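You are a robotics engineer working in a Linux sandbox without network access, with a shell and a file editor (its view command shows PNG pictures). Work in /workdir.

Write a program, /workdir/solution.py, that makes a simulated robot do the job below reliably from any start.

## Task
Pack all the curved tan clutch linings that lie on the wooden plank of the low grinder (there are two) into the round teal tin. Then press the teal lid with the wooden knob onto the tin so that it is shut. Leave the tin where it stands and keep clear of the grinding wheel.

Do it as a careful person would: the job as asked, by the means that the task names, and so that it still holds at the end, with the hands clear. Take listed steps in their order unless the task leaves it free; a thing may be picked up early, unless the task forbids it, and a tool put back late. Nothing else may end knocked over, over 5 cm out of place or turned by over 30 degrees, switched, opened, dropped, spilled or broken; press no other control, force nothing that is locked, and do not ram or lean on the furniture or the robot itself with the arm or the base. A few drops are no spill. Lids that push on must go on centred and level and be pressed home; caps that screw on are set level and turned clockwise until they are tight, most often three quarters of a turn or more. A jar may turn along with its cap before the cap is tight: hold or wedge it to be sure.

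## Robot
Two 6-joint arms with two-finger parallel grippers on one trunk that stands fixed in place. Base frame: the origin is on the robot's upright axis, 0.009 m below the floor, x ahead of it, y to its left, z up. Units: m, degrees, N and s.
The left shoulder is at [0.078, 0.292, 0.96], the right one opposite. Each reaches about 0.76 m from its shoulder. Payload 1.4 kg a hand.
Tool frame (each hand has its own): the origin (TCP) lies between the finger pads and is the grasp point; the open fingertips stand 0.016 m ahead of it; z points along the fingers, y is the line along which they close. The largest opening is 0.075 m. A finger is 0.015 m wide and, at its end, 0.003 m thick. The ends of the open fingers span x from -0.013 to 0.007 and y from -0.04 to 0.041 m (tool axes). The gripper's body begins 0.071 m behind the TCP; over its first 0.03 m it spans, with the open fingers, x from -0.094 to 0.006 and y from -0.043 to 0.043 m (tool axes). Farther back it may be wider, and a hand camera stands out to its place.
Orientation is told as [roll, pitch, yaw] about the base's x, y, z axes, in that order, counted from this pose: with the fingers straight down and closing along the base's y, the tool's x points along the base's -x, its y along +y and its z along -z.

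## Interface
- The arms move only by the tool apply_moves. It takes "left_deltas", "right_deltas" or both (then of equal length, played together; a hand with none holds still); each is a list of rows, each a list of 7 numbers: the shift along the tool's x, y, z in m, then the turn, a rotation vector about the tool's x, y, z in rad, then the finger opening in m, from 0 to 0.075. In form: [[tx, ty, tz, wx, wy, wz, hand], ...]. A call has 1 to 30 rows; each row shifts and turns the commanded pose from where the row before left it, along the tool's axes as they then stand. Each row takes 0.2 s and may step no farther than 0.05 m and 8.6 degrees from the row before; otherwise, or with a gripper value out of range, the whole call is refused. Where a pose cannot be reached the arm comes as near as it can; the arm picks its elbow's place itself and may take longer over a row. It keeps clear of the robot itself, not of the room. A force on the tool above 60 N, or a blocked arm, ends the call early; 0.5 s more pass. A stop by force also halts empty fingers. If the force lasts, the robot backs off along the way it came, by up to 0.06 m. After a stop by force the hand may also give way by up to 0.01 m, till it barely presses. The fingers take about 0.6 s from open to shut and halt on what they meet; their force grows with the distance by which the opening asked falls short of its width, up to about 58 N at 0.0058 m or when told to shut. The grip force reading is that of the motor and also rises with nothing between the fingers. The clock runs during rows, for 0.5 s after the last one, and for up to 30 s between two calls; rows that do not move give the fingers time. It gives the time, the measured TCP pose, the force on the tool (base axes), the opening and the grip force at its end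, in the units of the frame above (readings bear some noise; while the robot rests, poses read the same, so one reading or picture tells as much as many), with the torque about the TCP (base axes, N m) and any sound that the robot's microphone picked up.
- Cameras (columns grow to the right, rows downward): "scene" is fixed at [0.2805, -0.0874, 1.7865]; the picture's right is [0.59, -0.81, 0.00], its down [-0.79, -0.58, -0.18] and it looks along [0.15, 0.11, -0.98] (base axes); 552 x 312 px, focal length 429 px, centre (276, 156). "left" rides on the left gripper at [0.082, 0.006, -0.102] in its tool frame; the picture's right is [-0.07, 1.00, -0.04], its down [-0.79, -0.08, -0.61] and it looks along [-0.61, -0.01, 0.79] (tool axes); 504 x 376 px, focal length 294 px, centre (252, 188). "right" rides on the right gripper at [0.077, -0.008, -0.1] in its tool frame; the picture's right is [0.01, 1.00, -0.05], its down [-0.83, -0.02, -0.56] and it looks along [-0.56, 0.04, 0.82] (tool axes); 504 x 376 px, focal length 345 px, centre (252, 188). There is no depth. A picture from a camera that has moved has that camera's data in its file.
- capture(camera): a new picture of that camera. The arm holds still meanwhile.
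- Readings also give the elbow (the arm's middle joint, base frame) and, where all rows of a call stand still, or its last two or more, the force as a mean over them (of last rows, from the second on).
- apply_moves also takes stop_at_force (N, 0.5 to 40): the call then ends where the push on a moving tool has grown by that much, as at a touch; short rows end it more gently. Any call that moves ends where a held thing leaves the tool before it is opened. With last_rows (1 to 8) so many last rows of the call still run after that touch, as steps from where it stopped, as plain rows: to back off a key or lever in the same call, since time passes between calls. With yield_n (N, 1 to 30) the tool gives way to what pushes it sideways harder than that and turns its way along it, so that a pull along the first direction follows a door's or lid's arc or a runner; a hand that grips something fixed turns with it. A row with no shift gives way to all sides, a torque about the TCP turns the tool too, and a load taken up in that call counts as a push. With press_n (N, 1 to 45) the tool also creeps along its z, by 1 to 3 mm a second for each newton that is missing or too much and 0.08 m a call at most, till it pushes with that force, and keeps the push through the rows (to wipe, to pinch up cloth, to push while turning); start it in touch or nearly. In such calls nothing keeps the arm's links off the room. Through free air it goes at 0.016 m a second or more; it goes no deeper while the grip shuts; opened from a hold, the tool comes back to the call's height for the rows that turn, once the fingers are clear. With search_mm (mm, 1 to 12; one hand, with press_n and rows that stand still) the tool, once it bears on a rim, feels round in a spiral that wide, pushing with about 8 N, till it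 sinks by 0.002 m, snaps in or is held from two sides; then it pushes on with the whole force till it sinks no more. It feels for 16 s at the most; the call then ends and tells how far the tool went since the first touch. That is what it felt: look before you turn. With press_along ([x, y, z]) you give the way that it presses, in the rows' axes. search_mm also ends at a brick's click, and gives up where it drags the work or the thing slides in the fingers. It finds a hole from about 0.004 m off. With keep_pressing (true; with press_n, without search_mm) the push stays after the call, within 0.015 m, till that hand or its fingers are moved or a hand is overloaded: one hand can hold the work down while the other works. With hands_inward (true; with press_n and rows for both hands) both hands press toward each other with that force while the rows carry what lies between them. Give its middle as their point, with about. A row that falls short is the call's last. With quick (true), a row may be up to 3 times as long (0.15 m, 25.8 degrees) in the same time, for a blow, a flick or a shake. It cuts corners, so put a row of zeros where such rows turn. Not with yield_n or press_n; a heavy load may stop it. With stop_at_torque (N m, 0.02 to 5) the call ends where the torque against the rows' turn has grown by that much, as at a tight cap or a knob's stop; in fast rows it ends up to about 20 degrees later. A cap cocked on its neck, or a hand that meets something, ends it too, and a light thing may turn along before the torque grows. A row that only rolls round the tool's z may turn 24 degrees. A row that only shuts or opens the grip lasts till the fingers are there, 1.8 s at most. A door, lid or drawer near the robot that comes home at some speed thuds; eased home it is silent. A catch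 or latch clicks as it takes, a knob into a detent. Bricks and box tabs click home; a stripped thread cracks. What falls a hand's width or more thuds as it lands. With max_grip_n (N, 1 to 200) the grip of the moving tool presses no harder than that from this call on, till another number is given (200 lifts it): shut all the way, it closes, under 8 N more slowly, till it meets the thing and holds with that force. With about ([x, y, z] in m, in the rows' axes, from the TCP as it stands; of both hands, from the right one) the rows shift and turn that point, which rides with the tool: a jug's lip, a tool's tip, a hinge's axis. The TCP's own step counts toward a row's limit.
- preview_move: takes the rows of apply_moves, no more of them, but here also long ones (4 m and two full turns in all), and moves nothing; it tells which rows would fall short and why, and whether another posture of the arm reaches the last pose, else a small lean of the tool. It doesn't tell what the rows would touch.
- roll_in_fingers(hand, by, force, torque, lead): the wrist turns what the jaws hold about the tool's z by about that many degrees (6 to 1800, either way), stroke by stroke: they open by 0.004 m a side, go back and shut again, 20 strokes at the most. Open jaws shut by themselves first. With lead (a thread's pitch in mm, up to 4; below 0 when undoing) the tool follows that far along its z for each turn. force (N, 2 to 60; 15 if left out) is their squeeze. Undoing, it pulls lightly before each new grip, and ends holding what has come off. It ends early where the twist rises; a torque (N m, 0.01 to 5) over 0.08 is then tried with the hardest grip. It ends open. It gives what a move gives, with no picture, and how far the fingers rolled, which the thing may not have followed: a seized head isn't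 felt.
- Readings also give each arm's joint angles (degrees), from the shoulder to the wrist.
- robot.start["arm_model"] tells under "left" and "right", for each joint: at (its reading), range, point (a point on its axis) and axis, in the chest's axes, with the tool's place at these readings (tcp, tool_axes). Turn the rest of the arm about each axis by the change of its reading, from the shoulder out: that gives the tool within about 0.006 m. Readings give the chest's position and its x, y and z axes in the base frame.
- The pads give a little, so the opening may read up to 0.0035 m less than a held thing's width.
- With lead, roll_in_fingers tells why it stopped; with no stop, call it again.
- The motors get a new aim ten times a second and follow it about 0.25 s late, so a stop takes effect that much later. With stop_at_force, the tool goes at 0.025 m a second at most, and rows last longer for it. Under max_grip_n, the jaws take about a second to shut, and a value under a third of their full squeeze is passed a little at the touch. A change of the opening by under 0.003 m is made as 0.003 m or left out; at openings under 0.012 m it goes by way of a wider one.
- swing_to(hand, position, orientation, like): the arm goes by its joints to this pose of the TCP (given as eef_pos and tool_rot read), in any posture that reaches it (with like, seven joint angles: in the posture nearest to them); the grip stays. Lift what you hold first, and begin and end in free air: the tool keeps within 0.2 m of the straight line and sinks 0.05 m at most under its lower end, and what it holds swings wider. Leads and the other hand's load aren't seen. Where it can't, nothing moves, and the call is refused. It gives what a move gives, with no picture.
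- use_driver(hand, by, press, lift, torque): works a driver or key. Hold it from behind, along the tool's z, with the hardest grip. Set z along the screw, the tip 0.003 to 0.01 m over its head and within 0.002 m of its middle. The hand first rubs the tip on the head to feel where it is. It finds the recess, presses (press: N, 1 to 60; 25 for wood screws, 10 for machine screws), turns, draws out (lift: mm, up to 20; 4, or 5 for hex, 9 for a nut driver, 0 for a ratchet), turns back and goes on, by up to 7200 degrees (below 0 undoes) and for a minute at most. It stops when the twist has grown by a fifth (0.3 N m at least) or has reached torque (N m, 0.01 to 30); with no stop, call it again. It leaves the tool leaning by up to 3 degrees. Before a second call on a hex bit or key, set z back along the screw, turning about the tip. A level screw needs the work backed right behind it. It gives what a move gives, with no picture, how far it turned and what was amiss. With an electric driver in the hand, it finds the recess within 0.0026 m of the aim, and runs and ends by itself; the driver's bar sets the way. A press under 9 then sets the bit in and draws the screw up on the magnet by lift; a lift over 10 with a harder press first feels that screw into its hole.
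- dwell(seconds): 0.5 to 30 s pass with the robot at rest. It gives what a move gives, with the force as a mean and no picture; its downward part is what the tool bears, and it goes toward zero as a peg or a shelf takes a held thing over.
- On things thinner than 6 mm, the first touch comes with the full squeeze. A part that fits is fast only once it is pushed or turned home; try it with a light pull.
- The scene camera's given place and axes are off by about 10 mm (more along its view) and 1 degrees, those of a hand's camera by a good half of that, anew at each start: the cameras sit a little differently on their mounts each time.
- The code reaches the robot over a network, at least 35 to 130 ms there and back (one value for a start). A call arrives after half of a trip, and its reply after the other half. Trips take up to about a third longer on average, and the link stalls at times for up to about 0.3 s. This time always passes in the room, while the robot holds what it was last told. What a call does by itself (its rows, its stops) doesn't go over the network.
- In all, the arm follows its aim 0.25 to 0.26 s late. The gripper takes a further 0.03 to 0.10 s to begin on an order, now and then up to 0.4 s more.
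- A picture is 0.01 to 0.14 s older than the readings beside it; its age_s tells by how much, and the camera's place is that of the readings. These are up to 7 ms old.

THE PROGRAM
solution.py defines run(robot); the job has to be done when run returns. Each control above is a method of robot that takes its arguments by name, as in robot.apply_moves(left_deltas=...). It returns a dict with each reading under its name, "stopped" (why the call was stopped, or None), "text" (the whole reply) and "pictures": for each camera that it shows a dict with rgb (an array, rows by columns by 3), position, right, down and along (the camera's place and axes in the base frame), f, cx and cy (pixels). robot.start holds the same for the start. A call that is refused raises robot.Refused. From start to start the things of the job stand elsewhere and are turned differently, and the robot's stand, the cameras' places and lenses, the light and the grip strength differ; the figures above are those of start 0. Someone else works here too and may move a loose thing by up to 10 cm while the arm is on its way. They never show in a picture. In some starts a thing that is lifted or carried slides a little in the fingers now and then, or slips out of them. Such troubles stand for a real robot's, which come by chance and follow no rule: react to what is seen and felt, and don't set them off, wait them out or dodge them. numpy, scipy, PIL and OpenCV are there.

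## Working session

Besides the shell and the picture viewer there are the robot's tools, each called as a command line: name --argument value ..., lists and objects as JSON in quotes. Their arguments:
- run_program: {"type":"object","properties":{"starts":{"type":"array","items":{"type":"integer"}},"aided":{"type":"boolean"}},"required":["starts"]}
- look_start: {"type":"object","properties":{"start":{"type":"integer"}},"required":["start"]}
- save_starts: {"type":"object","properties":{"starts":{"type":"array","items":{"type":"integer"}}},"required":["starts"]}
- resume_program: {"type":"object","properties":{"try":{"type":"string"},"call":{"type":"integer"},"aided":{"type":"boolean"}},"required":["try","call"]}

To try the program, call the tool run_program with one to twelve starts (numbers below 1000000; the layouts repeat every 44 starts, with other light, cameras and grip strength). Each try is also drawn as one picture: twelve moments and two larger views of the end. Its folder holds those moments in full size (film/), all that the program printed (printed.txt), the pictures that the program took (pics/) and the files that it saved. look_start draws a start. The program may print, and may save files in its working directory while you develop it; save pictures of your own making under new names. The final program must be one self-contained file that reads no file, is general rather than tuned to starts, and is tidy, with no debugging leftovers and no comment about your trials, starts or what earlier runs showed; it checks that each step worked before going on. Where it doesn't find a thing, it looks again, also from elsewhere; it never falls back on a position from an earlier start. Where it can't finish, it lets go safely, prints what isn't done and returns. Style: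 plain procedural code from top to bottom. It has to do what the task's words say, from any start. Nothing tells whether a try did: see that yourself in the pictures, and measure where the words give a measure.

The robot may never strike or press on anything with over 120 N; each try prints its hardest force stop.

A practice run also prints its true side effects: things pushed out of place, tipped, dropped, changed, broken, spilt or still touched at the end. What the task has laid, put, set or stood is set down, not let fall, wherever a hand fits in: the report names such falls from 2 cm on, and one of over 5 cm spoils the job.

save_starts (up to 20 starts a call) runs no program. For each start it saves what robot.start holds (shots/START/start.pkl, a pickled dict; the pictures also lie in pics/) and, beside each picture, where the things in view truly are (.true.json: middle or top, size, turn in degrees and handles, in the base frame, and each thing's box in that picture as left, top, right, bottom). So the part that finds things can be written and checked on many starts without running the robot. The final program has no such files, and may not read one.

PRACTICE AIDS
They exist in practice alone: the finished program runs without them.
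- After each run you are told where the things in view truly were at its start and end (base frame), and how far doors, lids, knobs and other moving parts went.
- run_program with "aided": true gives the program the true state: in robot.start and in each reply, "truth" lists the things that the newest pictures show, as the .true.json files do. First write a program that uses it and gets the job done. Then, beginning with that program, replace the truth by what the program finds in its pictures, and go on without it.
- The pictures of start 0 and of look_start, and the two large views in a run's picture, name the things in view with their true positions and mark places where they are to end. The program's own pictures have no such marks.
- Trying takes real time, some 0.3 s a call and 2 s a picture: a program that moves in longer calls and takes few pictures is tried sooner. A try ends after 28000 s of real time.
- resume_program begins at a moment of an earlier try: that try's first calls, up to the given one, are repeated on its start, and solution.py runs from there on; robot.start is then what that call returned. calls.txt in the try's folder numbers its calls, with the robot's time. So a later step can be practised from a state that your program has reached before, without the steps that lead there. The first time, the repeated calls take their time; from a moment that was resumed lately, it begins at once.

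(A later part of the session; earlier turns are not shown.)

View /workdir/g.png

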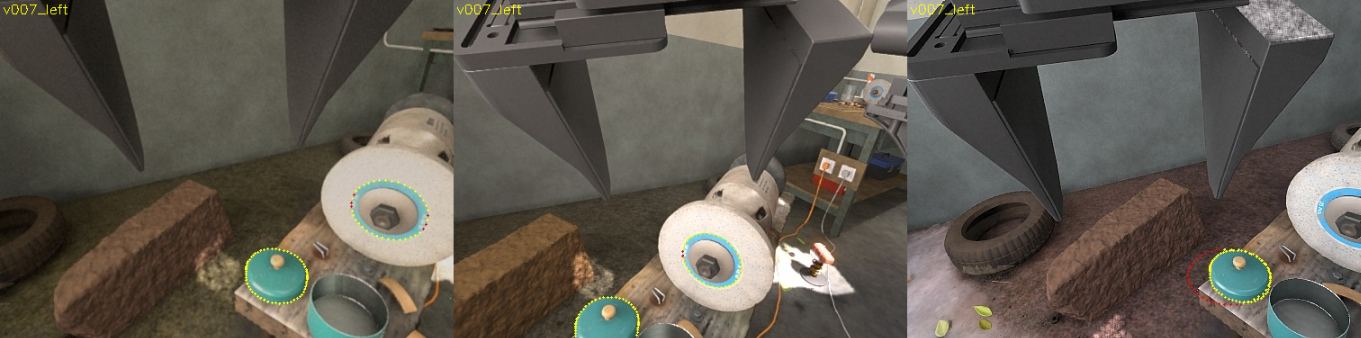

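```bash
cd /workdir && wc -l src/*.py && cat mk.sh && cat src/p1.py
```

```text
   43 src/devtail.py
  296 src/p1.py
  233 src/p2.py
  430 src/p3.py
  255 src/p4.py
  172 src/p5.py
   23 src/p9.py
 1452 total
#!/bin/bash
cd /workdir; cat src/p*.py "$@" src/devtail.py > solution.py
"""Pack the two clutch linings into the teal tin and press its lid on.

The arms' readings are some degrees off, so every hand picture is matched against the outlines
of the tin, the lid and the blue ring on the grinding wheel. A Kalman filter turns these matches
into the things' places and the arms' joint errors. Every pose and path is planned against a
solid model of the grinder, the tin, the lid and the other arm. Lengths are in m, angles in rad.
"""
from contextlib import suppress
from types import SimpleNamespace as Record

import cv2
import numpy as np
from numpy.linalg import inv, norm
from scipy.linalg import block_diag
from scipy.ndimage import uniform_filter1d
from scipy.spatial.distance import cdist
from scipy.spatial.transform import Rotation

X, Y, UP = np.eye(3)
RANDOM = np.random.default_rng(0)
NO_LOAD = np.zeros((0, 4))
ROUGH_HAND = np.array([[-0.02, 0, -0.04, 0.07], [0, 0, -0.13, 0.11]])  # two balls round a whole hand
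JOINTS = [0, 1, 3, 4, 5, 6]
OPEN = 0.075
TRUNK_RADIUS = 0.17

TIN_RADIUS, TIN_HEIGHT = 0.0477, 0.05
LID_RADIUS, LID_HEIGHT, KNOB_HEIGHT = 0.0501, 0.044, 0.039
LID_HOME = -0.014  # height of the shut lid's lower edge over the tin's rim
LID_WEIGHT = 0.9  # N
LID_STROKE = [(0.013, 0.006, 0.1), (0.004, 0.006, 0.1), (-0.001, 0.006, 0.1), (-0.003, 0.002, 0.1), (-0.005, -0.003, 0.09),
              (-0.008, -0.002, 0.04), (-0.011, -0.001, 0)]  # height, distance short of the tin's axis, and tilt
LID_PROFILE = np.array([[50.1, 0.5], [50.1, 15.5], [49.3, 17.3], [46.5, 20], [43, 21.2], [35, 22.3],
                        [22, 23.4], [8, 24]]) / 1000  # radius and height, from skirt to knob
LINING_RADIUS, LINING_HALF_ARC, LINING_WIDTH, LINING_HEIGHT = 0.054, 0.61, 0.02, 0.013
LINING_BOX = np.array([[-0.031, -0.01, -0.03], [0.031, 0.01, LINING_HEIGHT]])
HUB = np.array([0, 0, 0.125])  # grinder frame: origin on the plank under the wheel, x to the motor
GRINDER_PARTS = [(0.1, -0.013, 0.013), (0.04, -0.02, 0), (0.018, -0.04, 0), (0.01, -0.048, 0),
                 (0.1, 0.06, 0.45)]  # radius and extent along the shaft: wheel, flange, nut, shaft, motor
PLANK_LOW, PLANK_HIGH = np.array([-0.195, -0.09, -0.05]), np.array([0.6, 0.17, 0])
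PLANK_END = np.array([-0.11, 0.03, 0])  # middle of the plank's free part
MARGINS = {"grinder": (0.006, 0.013), "tin": (-0.004, 0.005), "lid": (-0.004, 0.005),
           "lining": (-0.003, 0.004)}  # the gaps that count as none and as ample
PICTURE_ERROR = np.array([0.0005, 0.0005, 0.007, 0.015, 0.015, 0.015])  # of one outline: across, in scale, in turn
FRICTION = np.radians([0.2, 0.75, 0.5, 0.45, 0.37, 0.33])  # how far each joint trails its command
DEAD_BAND = np.array([1.2, 2, 2, 4, 3, 5]) / 1000  # joint moves too small to be worth a change of lead
STIFFNESS = np.array([80, 80, 80, 11, 10, 10])  # N m for each rad by which a command leads its joint
FINGER_OUTLINE = np.array([[6, 55.5, -36], [6, 45.4, -11.3], [6, 40.7, 16], [6, 38.2, 16],
                           [-7.2, 38.2, 16.7], [-44.1, 38.2, -35.5]]) / 1000  # open, tool frame


class Stuck(Exception):
    """The job cannot be carried on."""


# ---------------------------------------------------------------- geometry

def unit(v):
    return v / (norm(v, axis=-1, keepdims=True) + 1e-12)


def along(amounts, axis):
    return np.multiply.outer(amounts, axis)


def xyz(x, y, z):
    return np.stack(np.broadcast_arrays(x, y, z), -1)


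def polar(radius, angle, height):
    return xyz(radius * np.cos(angle), radius * np.sin(angle), height)


def frame(shift=(0, 0, 0), turn=(0, 0, 0)):
    """One or many 4x4 poses from shifts and rotation vectors."""
    shift, turn = np.broadcast_arrays(shift, turn)
    pose = np.tile(np.eye(4), (shift.size // 3, 1, 1))
    pose[:, :3, :3] = Rotation.from_rotvec(turn.astype(float).reshape(-1, 3)).as_matrix()
    pose[:, :3, 3] = shift.reshape(-1, 3)
    return pose.reshape(shift.shape[:-1] + (4, 4))


def carry(pose, points):
    return points @ np.swapaxes(pose[..., :3, :3], -1, -2) + pose[..., None, :3, 3]


def turn_of(pose):
    return Rotation.from_matrix(pose[..., :3, :3]).as_rotvec()


def steps_between(poses):
    """Shifts and rotation vectors from each pose to the next."""
    steps = inv(poses[:-1]) @ poses[1:]
    return steps[:, :3, 3], turn_of(steps)


def subdivide(corners, counts):
    parts = [np.linspace(a, b, n, endpoint=False) for a, b, n in zip(corners, corners[1:], counts)]
    return np.vstack(parts + [corners[-1]])


def slopes(function, x):
    return (function(x + 1e-5 * np.eye(len(x))) - function(x)).T / 1e-5


def scatter(count, low, high):
    return RANDOM.uniform(low, high, (count, len(low)))


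def search(score, candidates, spread, rounds=7, shrink=0.65):
    """Climb from the best candidates by ever smaller random steps. Gives the winner and its score."""
    for step in range(rounds + 1):
        batches = np.array_split(candidates, 1 + len(candidates) // 500)
        scores = np.concatenate([score(batch) for batch in batches])
        best = candidates[np.argsort(-scores)[:max(3, int(24 * shrink ** (1.6 * step)))]]
        children = np.repeat(best, 240 // len(best), 0)
        candidates = np.vstack([best, children + RANDOM.normal(size=children.shape) * spread * shrink ** step])
    return best[0], scores.max()


# ---------------------------------------------------------------- arms

def read_pose(reply, hand):
    pose = frame(reply[hand + "_eef_pos"])
    turn = Rotation.from_euler("xyz", reply[hand + "_tool_rot"], degrees=True)
    pose[:3, :3] = turn.as_matrix() @ np.diag([-1, 1, -1])
    return pose


def read_camera(picture):
    axes = np.column_stack([picture["right"], picture["down"], picture["along"]])
    return frame(picture["position"], turn_of(axes))


def links(arm, q):
    """How each link is displaced from the model's posture at the joint angles q."""
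    poses = [np.eye(4)]
    for i, (point, axis) in enumerate(zip(arm.point, arm.axis)):
        poses.append(poses[-1] @ frame(point, along(q[..., i] - arm.at[i], axis)) @ frame(-point))
    return poses[1:]


def forward(arm, q):
    return links(arm, q)[-1] @ arm.tool


def inverse(arm, pose):
    """Joint angles for tool poses, and the length of reach that is left over."""
    x, y, z = pose[..., :3, 0], pose[..., :3, 1], pose[..., :3, 2]
    wrist = pose[..., :3, 3] + pose[..., :3, :3] @ arm.wrist - arm.point[0]
    heading = np.arctan2(wrist[..., 1], wrist[..., 0])
    out, side = polar(1, heading, 0), polar(1, heading + np.pi / 2, 0)
    lean = np.arcsin(np.clip((z * side).sum(-1), -1, 1))
    pitch = np.arctan2(z[..., 2], (z * out).sum(-1))
    hinge = np.cross(polar(np.cos(pitch), heading, np.sin(pitch)), side)
    roll = np.arctan2((y * hinge).sum(-1), -(x * hinge).sum(-1))
    upper, fore, last = arm.lengths
    shoulder = arm.point[1] - arm.point[0]
    ahead = norm(wrist[..., :2], axis=-1) - norm(shoulder[:2]) - last * np.cos(pitch)
    above = wrist[..., 2] - shoulder[2] - last * np.sin(pitch)
    span = np.hypot(ahead, above)
    bend = np.arccos(np.clip((span ** 2 - upper ** 2 - fore ** 2) / (2 * upper * fore), -1, 1))
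    lift = np.arctan2(above, ahead) + np.arctan2(fore * np.sin(bend), upper + fore * np.cos(bend))
    angles = np.stack([heading, lift, bend, pitch - lift + bend, lean, roll], -1)
    return angles * arm.sign + arm.zero, upper + fore - span


def lead_for(arm, force):
    """By how much the joints' commands must lead for the hand to exert this upward force."""
    return force * slopes(lambda q: forward(arm, q)[..., 2, 3], arm.q) / STIFFNESS


def read_arm(start, hand):
    model = {key: np.array(value, float) for key, value in start["arm_model"][hand].items()}
    chest = np.array(start["chest position"])
    point = model["point"][JOINTS] + chest
    tool = frame(model["tcp"] + chest, turn_of(model["tool_axes"].T))
    wrist = point[5] + tool[:3, 2] * ((point[4] - point[5]) @ tool[:3, 2])
    arm = Record(hand=hand, point=point, axis=unit(model["axis"][JOINTS]), tool=tool, sign=1, zero=0,
                 at=np.radians(model["at"][JOINTS]), limits=np.radians(model["range"][JOINTS]).T,
                 wrist=carry(inv(tool), wrist)[0],
                 lengths=norm(np.diff([*point[1:4], wrist], axis=0), axis=1),
                 width=start[hand + "_width"], grip=OPEN,
                 load=NO_LOAD, lift=0, source=None, misses=0, postures=[], slots=[], doubt=0.03, grey=(0.02, 0.08),
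                 lead=np.array([-FRICTION, FRICTION]), rising=np.zeros(6, int))
    angles = inverse(arm, forward(arm, np.array([arm.at, arm.at + 0.05])))[0]
    arm.sign = np.sign(angles[1] - angles[0])
    arm.zero = arm.at - arm.sign * angles[0]
    arm.q = arm.aim = inverse(arm, read_pose(start, hand))[0]
    picture = start["pictures"][hand]
    arm.mount = inv(read_pose(start, hand)) @ read_camera(picture)
    arm.field = np.array([picture["cx"], picture["cy"]]) / picture["f"]
    return arm


def hand_balls(arm, width):
    """Balls (x, y, z, radius) in the tool frame that stand for the gripper and its camera."""
    balls = []
    levels = [-0.064, -0.053, -0.04, -0.025, -0.011, 0.016]
    for z in np.r_[np.linspace(0.015, -0.04, 11), -0.047, -0.054, -0.063]:
        back = np.interp(z, levels, [-0.093, -0.093, -0.059, -0.039, -0.027, -0.007])
        thick = np.interp(z, levels, [0.025, 0.023, 0.018, 0.012, 0.006, 0.002])
        outer = [(x, thick) for x in np.linspace(back, 0.005, 2 + int(-back / 0.016))]
        for x, y in outer + [(back, 0.001), (0.005, 0.001)]:
            balls += [[x, side * (width / 2 + y), z, 0.001] for side in (-1, 1)]
    balls += [[x, y, -0.078, 0.009] for x in np.linspace(-0.086, -0.002, 5) for y in np.linspace(-0.035, 0.035, 5)]
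    balls += [[-0.044, 0, z, 0.031] for z in np.linspace(-0.105, -0.18, 4)] + [[-0.084, 0, -0.097, 0.014]]
    camera = arm.mount[:3, 3] - 0.014 * arm.mount[:3, 2]
    balls += [[*point, 0.007] for point in np.linspace([-0.01, 0, -0.118], camera, 6, endpoint=False)]
    return np.array(balls + [[*camera, 0.021]])


def body(arm, q, balls):
    """Centres and radii of the forearm's balls and of the given ones that ride on the tool."""
    poses = links(arm, q)
    wrist = carry(arm.tool, arm.wrist)[0]
    motor = unit(arm.point[4] - wrist)
    housing = np.array([wrist + 0.045 * motor, wrist + 0.07 * motor, (arm.point[3] + wrist) / 2 + 0.02 * motor])
    centres = [carry(poses[2], np.linspace(arm.point[2], arm.point[3], 6)), carry(poses[3], housing),
               carry(poses[5] @ arm.tool, balls[:, :3])]
    return np.concatenate(centres, -2), np.r_[[0.046] * 6, [0.04] * 3, balls[:, 3]]


# ---------------------------------------------------------------- what is known

def add_unknowns(w, blend, shift, spread):
    """Add six numbers to the filter: a blend of earlier ones plus an uncertain shift."""
    size = len(w.x)
    grow = np.vstack([np.eye(size), blend])
    w.x, w.cov = grow @ w.x, grow @ w.cov @ grow.T
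    slot = np.arange(size, size + 6)
    w.x[slot] += shift
    w.cov[slot, slot] += np.square(spread)
    return slot


def error_blend(w, arm, q):
    """Joint errors at a posture as a blend of those at pictured postures, and how far they may differ."""
    postures = np.array(arm.postures + [q])
    apart = cdist(postures, postures)
    kinship = 0.045 ** 2 + 0.012 ** 2 * np.exp(-apart / 1.5) + 0.0005 ** 2 * np.eye(len(apart))
    weights = np.linalg.solve(kinship[:-1, :-1], kinship[:-1, -1])
    blend = np.zeros((6, len(w.x)))
    for slot, weight in zip(arm.slots, weights):
        blend[range(6), slot] = weight
    return blend, np.sqrt(kinship[-1, -1] - weights @ kinship[:-1, -1])


def note_posture(w, arm):
    if not arm.postures or norm(arm.q - arm.postures[-1]) > 0.001:
        blend, spread = error_blend(w, arm, arm.q)
        arm.slots.append(add_unknowns(w, blend, 0, spread))
        arm.postures.append(arm.q)


def joint_error(w, arm, q):
    return error_blend(w, arm, q)[0] @ w.x


def true_joints(w, arm):
    return arm.q + joint_error(w, arm, arm.q)


def tool_pose(w, arm):
    return forward(arm, true_joints(w, arm))


def camera_pose(view, x):
    return forward(view.arm, view.q + x[..., view.slot]) @ view.arm.mount


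def thing_pose(w, name, x=None):
    x = w.x if x is None else x
    thing = w.things[name]
    pose = frame(x[..., thing.slot[:3]], x[..., thing.slot[3:]])
    if thing.holder:
        arm = thing.holder
        return forward(arm, arm.q + x @ error_blend(w, arm, arm.q)[0].T) @ thing.anchor @ pose
    return pose


def place_of(w, name):
    return thing_pose(w, name)[:3, 3]


def eye_height(w, camera):
    """How far a camera is above the plank."""
    return camera[..., 2, 3] - (place_of(w, "grinder")[2] if "grinder" in w.things else 0)


def loosen(w, name, across, upward=0.0, tilt=0.0):
    """Allow for a thing having moved."""
    slot = w.things[name].slot
    w.cov[slot, slot] += np.square([across, across, upward, tilt, tilt, 0])
```

```bash
cd /workdir && cat src/p2.py
```

```text
# ---------------------------------------------------------------- pictures

def read_view(picture):
    rgb = cv2.GaussianBlur(np.float32(picture["rgb"]), (0, 0), 0.7)
    cyan = (rgb[..., 1] + rgb[..., 2]) / 2
    cool = cyan - rgb[..., 0]
    sharp = cv2.GaussianBlur(norm(np.dstack(np.gradient(rgb, axis=(0, 1))), axis=-1), (0, 0), 1.2)
    teal = np.clip((cool / (np.minimum(cyan, 150) + 15) - 0.08) / 0.3, 0, 1)
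    return Record(rgb=rgb, cool=cool, sharp=sharp, teal=teal,
                  f=picture["f"], centre=np.array([picture["cx"], picture["cy"]]) - 0.5)


def project(view, points):
    return view.centre + view.f * points[..., :2] / np.maximum(points[..., 2:], 1e-3)


def sample(image, pixels, outside=np.nan):
    grid = np.float32(pixels.reshape(-1, pixels.shape[-2], 2))
    values = cv2.remap(image, grid, None, cv2.INTER_LINEAR, borderValue=[outside] * 3)
    return values.reshape(pixels.shape[:-1] + image.shape[2:])


def edge_points(lines, eye):
    """Middles of the lines' pieces, and the directions that lead out of the shape as the eye sees it."""
    points = np.concatenate([(line[..., 1:, :] + line[..., :-1, :]) / 2 for line in lines], -2)
    steps = np.concatenate([np.diff(line, axis=-2) for line in lines], -2)
    return points, unit(np.cross(steps, eye[..., None, :] - points))


def outline(name, seen):
    """Border of a thing's teal or blue part, or the tin's rim, given its pose in the camera's frame."""
    eye, angle = inv(seen)[..., :3, 3], np.linspace(0, 2 * np.pi, 41)
    if name == "grinder":
        return edge_points([HUB + xyz(-0.0127, 0.051 * np.sin(angle), 0.051 * np.cos(angle))], eye)
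    if name == "rim":
        return edge_points([polar(TIN_RADIUS - 0.0004, angle, TIN_HEIGHT)], eye)
    radius = TIN_RADIUS if name == "tin" else LID_RADIUS
    away = np.maximum(norm(eye[..., :2], axis=-1, keepdims=True), 1e-3)
    facing = np.arctan2(eye[..., 1:2], eye[..., :1])
    half = np.arccos(np.minimum(radius / away, 1))
    near = facing + half * np.linspace(-1, 1, 25)
    wall = np.linspace(0.002, TIN_HEIGHT, 9) if name == "tin" else np.linspace(*LID_PROFILE[:2, 1], 4)
    lines = [polar(radius, near, wall[0]), polar(radius, facing + half, wall), polar(radius, facing - half, wall[::-1])]
    if name == "tin":
        return edge_points(lines + [polar(radius, near[..., ::-1], TIN_HEIGHT)], eye)
    far = np.pi - (np.pi - half) * np.cos(np.linspace(0.05, np.pi - 0.05, 37))
    drop = np.maximum(eye[..., 2:, None], 0.03) - LID_PROFILE[1:, 1]
    crest = LID_PROFILE[1 + np.argmax((LID_PROFILE[1:, 0] - (away * np.cos(far))[..., None]) / drop, -1)]
    return edge_points(lines + [polar(crest[..., 0], facing + far, crest[..., 1])], eye)


def outline_score(view, name, seen):
    """Up to 1: how much more teal there is just inside the outline than outside, or how sharp the rim is."""
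    points, outward = outline(name, seen)
    def probe(image, gap):
        return sample(image, project(view, carry(seen, points + outward * gap)))
    if name == "rim":
        return np.nan_to_num(np.tanh(probe(view.sharp, 0) / 20)).mean(-1)
    return np.nan_to_num(sum(probe(view.teal, -gap) - probe(view.teal, gap) for gap in (0.0015, 0.005))).mean(-1) / 2


def cover(w, view, skip=None):
    """For each pixel, the distance beyond which an arm or a known thing blocks the sight."""
    to_camera = inv(camera_pose(view, w.x))
    depth = np.full(view.teal.shape, 9, np.float32)
    for arm, q, slot, width in view.arms:
        centres, radii = body(arm, q + w.x[slot], hand_balls(arm, width))
        centres = carry(to_camera, centres)
        for centre, radius, pixel in zip(centres, radii, project(view, centres)):
            if centre[2] > radius + 0.025:
                size = int(view.f * (radius + 0.005) / centre[2])
                cv2.circle(depth, np.int32(pixel).tolist(), size, float(norm(centre) - radius), -1)
    angle = np.linspace(0, 2 * np.pi, 32)[:, None]
    hulls = {"tin": polar(TIN_RADIUS + 0.002, angle, [0, TIN_HEIGHT + 0.001]),
             "lid": polar(np.array([0.052, 0.052, 0.025]), angle, [-0.001, 0.019, 0.025]),
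             "lining": arch(np.linspace(-1.1, 1.1, 7)[:, None], [-1.2, 1.2], -0.003),
             "grinder": HUB + xyz([-0.013, 0.013], 0.102 * np.sin(angle), 0.102 * np.cos(angle))}
    poses = [(name, thing_pose(w, name)) for name in w.things] + [("lining", lining_pose(w, spot)) for spot in w.linings]
    solids = [carry(to_camera @ pose, hulls[name].reshape(-1, 3)) for name, pose in poses if name != skip]
    blocks = [(points, norm(points.mean(0))) for points in solids]
    if eye_height(w, inv(to_camera)) < 0.005:
        edge = xyz(np.linspace(PLANK_LOW[0], PLANK_HIGH[0], 200)[:, None], PLANK_LOW[1] + 0.015, [-0.05, 0.005])
        blocks.append((carry(to_camera @ thing_pose(w, "grinder"), edge.reshape(-1, 3)), 0))
    for points, distance in blocks:
        ahead = points[points[:, 2] > 0.01]
        if len(ahead) > 2:
            hull = cv2.convexHull(np.int32(project(view, ahead).round()))
            depth = np.minimum(depth, cv2.fillConvexPoly(np.full_like(depth, 9), hull, float(distance)))
    return depth


def in_sight(view, depth, points):
    return sample(depth, project(view, points), 0) > norm(points, axis=-1)


def find_edges(view, name, pixels, normals, reach):
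    """Pixels to go along each normal to the outline's edge, and whether there is one."""
    steps = np.arange(-reach, reach + 0.1, 0.2)
    def profile(image, shift):
        return sample(image, pixels[:, None] + normals[:, None] * (steps + shift)[:, None])
    border = np.nan_to_num(profile(view.teal, -2.5) - profile(view.teal, 2.5)) > 0.3
    fall = (profile(view.cool, -1) - profile(view.cool, 1)) * border
    edge = np.nan_to_num(profile(view.sharp, 0) if name == "rim" else fall)
    best = edge.argmax(1)
    return steps[best], (edge.max(1) > 3) & (best > 0) & (best < len(steps) - 1)


def gain(cov, slope, variance):
    return np.linalg.solve(slope @ cov @ slope.T + np.eye(len(slope)) * variance, slope @ cov).T


def together(w, x):
    """Whether the lid and the tin are so near that one must lie on the other."""
    return {"lid", "tin"} <= set(w.things) and norm((thing_pose(w, "lid", x) - thing_pose(w, "tin", x))[:3, 3]) < 0.085


def track(w, view, name, moved=0.0):
    """Look for an outline near where it is expected. If it is there, learn from it.

    Six more unknowns stand for this one picture's own error, which is largest in depth.
    """
    thing = "tin" if name == "rim" else name
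    def seen(x):
        pose = inv(camera_pose(view, x)) @ thing_pose(w, thing, x[..., :-6])
        return frame(x[..., -6:-3] * [1, 1, 0] + x[..., -4:-3] * pose[..., :3, 3]) @ pose @ frame(turn=x[..., -3:])
    def deviation(x):
        step = inv(expected) @ seen(x)
        return np.concatenate([step[..., :3, 3], turn_of(step)], -1)
    def oddness(c):
        return np.sqrt((c @ inv(doubt + 1e-7 * np.eye(6)) * c).sum(-1))
    def score(c):
        return outline_score(view, name, expected @ frame(c[:, :3], c[:, 3:])) - 0.01 * oddness(c)
    prior, cov = np.r_[w.x, np.zeros(6)], block_diag(w.cov, np.diag(PICTURE_ERROR ** 2))
    across = w.things[thing].slot[:2]
    cov[across, across] += moved ** 2
    expected, depth = seen(prior), cover(w, view, thing)
    slope = slopes(deviation, prior)
    doubt = slope @ cov @ slope.T
    unsure = np.trace(doubt[:3, :3]) > 0.04 ** 2 or name == "rim"
    least_shown = 0.5 if unsure else 0.25
    edge_on = name == "grinder" and unit(carry(expected, HUB)[0]) @ expected[:3, 0] < 0.2
    if edge_on or in_sight(view, depth, carry(expected, outline(name, expected)[0])).mean() < least_shown:
        return False
    options = RANDOM.multivariate_normal(np.zeros(6), 2 * doubt, 6000 if moved else 1000)
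    best = search(score, options, np.minimum(np.diag(doubt) ** 0.5, [0.004] * 3 + [0.04] * 3), 5)[0]
    x = prior + gain(cov, slope, np.square([0.001] * 3 + [0.02] * 3)) @ best
    for reach in (8, 5, 3, 3):
        points, outward = outline(name, seen(x))
        pixels = project(view, carry(seen(x), points))
        normals = unit(project(view, carry(seen(x), points + 1e-4 * outward)) - pixels)
        gaps, found = find_edges(view, name, pixels, normals, reach)
        merged = sample(view.teal, pixels + 3 * normals, 0) > 0.6
        visible = in_sight(view, depth, carry(seen(x), points)) & (found | ~merged)
        use = visible & found
        if use.sum() < 14 or visible.mean() < least_shown:
            return False
        slope = slopes(lambda x: (project(view, carry(seen(x), points[use])) * normals[use]).sum(-1), x)
        surprise, misses = gaps[use] + slope @ (x - prior), gaps[use]
        for _ in range(5):
            weight = gain(cov, slope, 1.5 ** 2 * (1 + (3 * misses / reach) ** 2) ** 2)
            misses = surprise - slope @ weight @ surprise
        x = prior + weight @ surprise
    share = np.where(abs(misses) < 1.2, 1, -0.5).sum() / visible.sum()
    odd = oddness(deviation(x))
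    debug_track(**locals())  # DEV
    if share < (0.48 if unsure else 0.15 if together(w, w.x) else 0.3) or moved and together(w, x[:-6]) and not together(w, w.x):
        return False
    cov -= weight @ slope @ cov
    w.x, w.cov = x[:-6], (cov + cov.T)[:-6, :-6] / 2
    return True


def discover(w, view, name):
    """Search for a thing whose place is unknown. The tin and the grinder stand level with the others."""
    beside = "tin" if "tin" in w.things else "lid"
    to_camera, near = inv(camera_pose(view, w.x)), place_of(w, beside) + (0.03 if name == "lid" else 0) * UP
    extent = np.array({"lid": [0.2, 0.2, 0.035, 0.5, 0.5, 0], "tin": [0.28, 0.28, 0.02, 0, 0, 0],
                       "grinder": [0.28, 0.28, 0.02, 0, 0, np.pi]}[name])
    unclaimed = Record(**dict(vars(view), teal=np.where(cover(w, view) < 9, np.nan, view.teal)))
    def score(c):
        seen = to_camera @ frame(near + c[:, :3], c[:, 3:])
        if name == "lid":
            dome = sample(view.teal, project(view, carry(seen, polar(0.03, np.arange(12) * np.pi / 6, 0.018))), 0)
            return outline_score(view, name, seen) * ((dome > 0.3).mean(1) > 0.7) * ((norm(c[:, :2], axis=1) > 0.06) | (c[:, 2] > 0))
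        possible = norm(c[:, :2], axis=1) > 0.09 if name == "tin" else (seen[:, :3, 0] * seen[:, :3, 3]).sum(1) > 0.05
        return outline_score(unclaimed, name, seen) * possible
    best, quality = search(score, scatter(40000, -extent, extent), extent * [0.03, 0.03, 0.3, 0.3, 0.3, 0.08], 9)
    debug(f"discover {name} {quality:.2f}")  # DEV
    if quality < 0.2:
        return False
    blend, spread = np.zeros((6, len(w.x))), extent * [0.1, 0.1, 0.6, 0.3, 0.3, 0.1]
    best[:3] += near
    if name != "lid":
        blend[2, w.things[beside].slot[2]], best[2], spread[2] = 1, 0, 3e-4
    w.things[name] = Record(slot=add_unknowns(w, blend, best, spread), holder=None)
    if not track(w, view, name):
        del w.things[name]
    return name in w.things


def find_lid(picture):
    """The lid's rough place from the scene camera, or None."""
    view, camera = read_view(picture), read_camera(picture)
    rows, columns = np.nonzero(cv2.blur(view.teal, (13, 13)) > 0.3)
    if not len(rows):
        return None
    pick = RANDOM.integers(len(rows), size=20000)
    def place(c):
        rays = xyz(*((c[..., :2] - view.centre) / view.f).T, 1) @ camera[:3, :3].T
        return camera[:3, 3] + rays * (c[..., 2:] - camera[2, 3]) / rays[..., 2:]
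    def score(c):
        return outline_score(view, "lid", inv(camera) @ frame(place(c))) * (norm(place(c)[:, :2], axis=1) < 0.85)
    candidates = xyz(columns[pick], rows[pick], RANDOM.uniform(0.4, 0.7, len(pick)))
    best, quality = search(score, candidates, [1.5, 1.5, 0.02])
    return place(best) if quality > 0.3 else None


def calibrate_mount(arm, views):
    """Shift the hand's camera on its mount until the open fingers' outline fits all the pictures."""
    finger = subdivide(FINGER_OUTLINE, [10, 10, 2, 4, 14])
    points, outward = edge_points([finger, (finger * [1, -1, 1])[::-1]], arm.mount[:3, 3])
    def score(shifts):
        seen = inv(frame(shifts) @ arm.mount)
        inner, outer = (project(views[0], carry(seen, points + outward * side)) for side in (-gap, gap))
        steps = [norm(sample(view.rgb, inner, 0) - sample(view.rgb, outer, 0), axis=-1) for view in views]
        return np.log1p(np.array(steps) / 6).mean((0, 2))
    gap = 0.001
    shift = search(score, RANDOM.normal(size=(5000, 3)) * [0.005, 0.005, 0.009] @ arm.mount[:3, :3].T, 0.0015)[0]
    gap = 0.0004
    shift = search(score, shift + RANDOM.normal(size=(300, 3)) * 0.001, 0.0005)[0]
    arm.mount = frame(shift) @ arm.mount
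```

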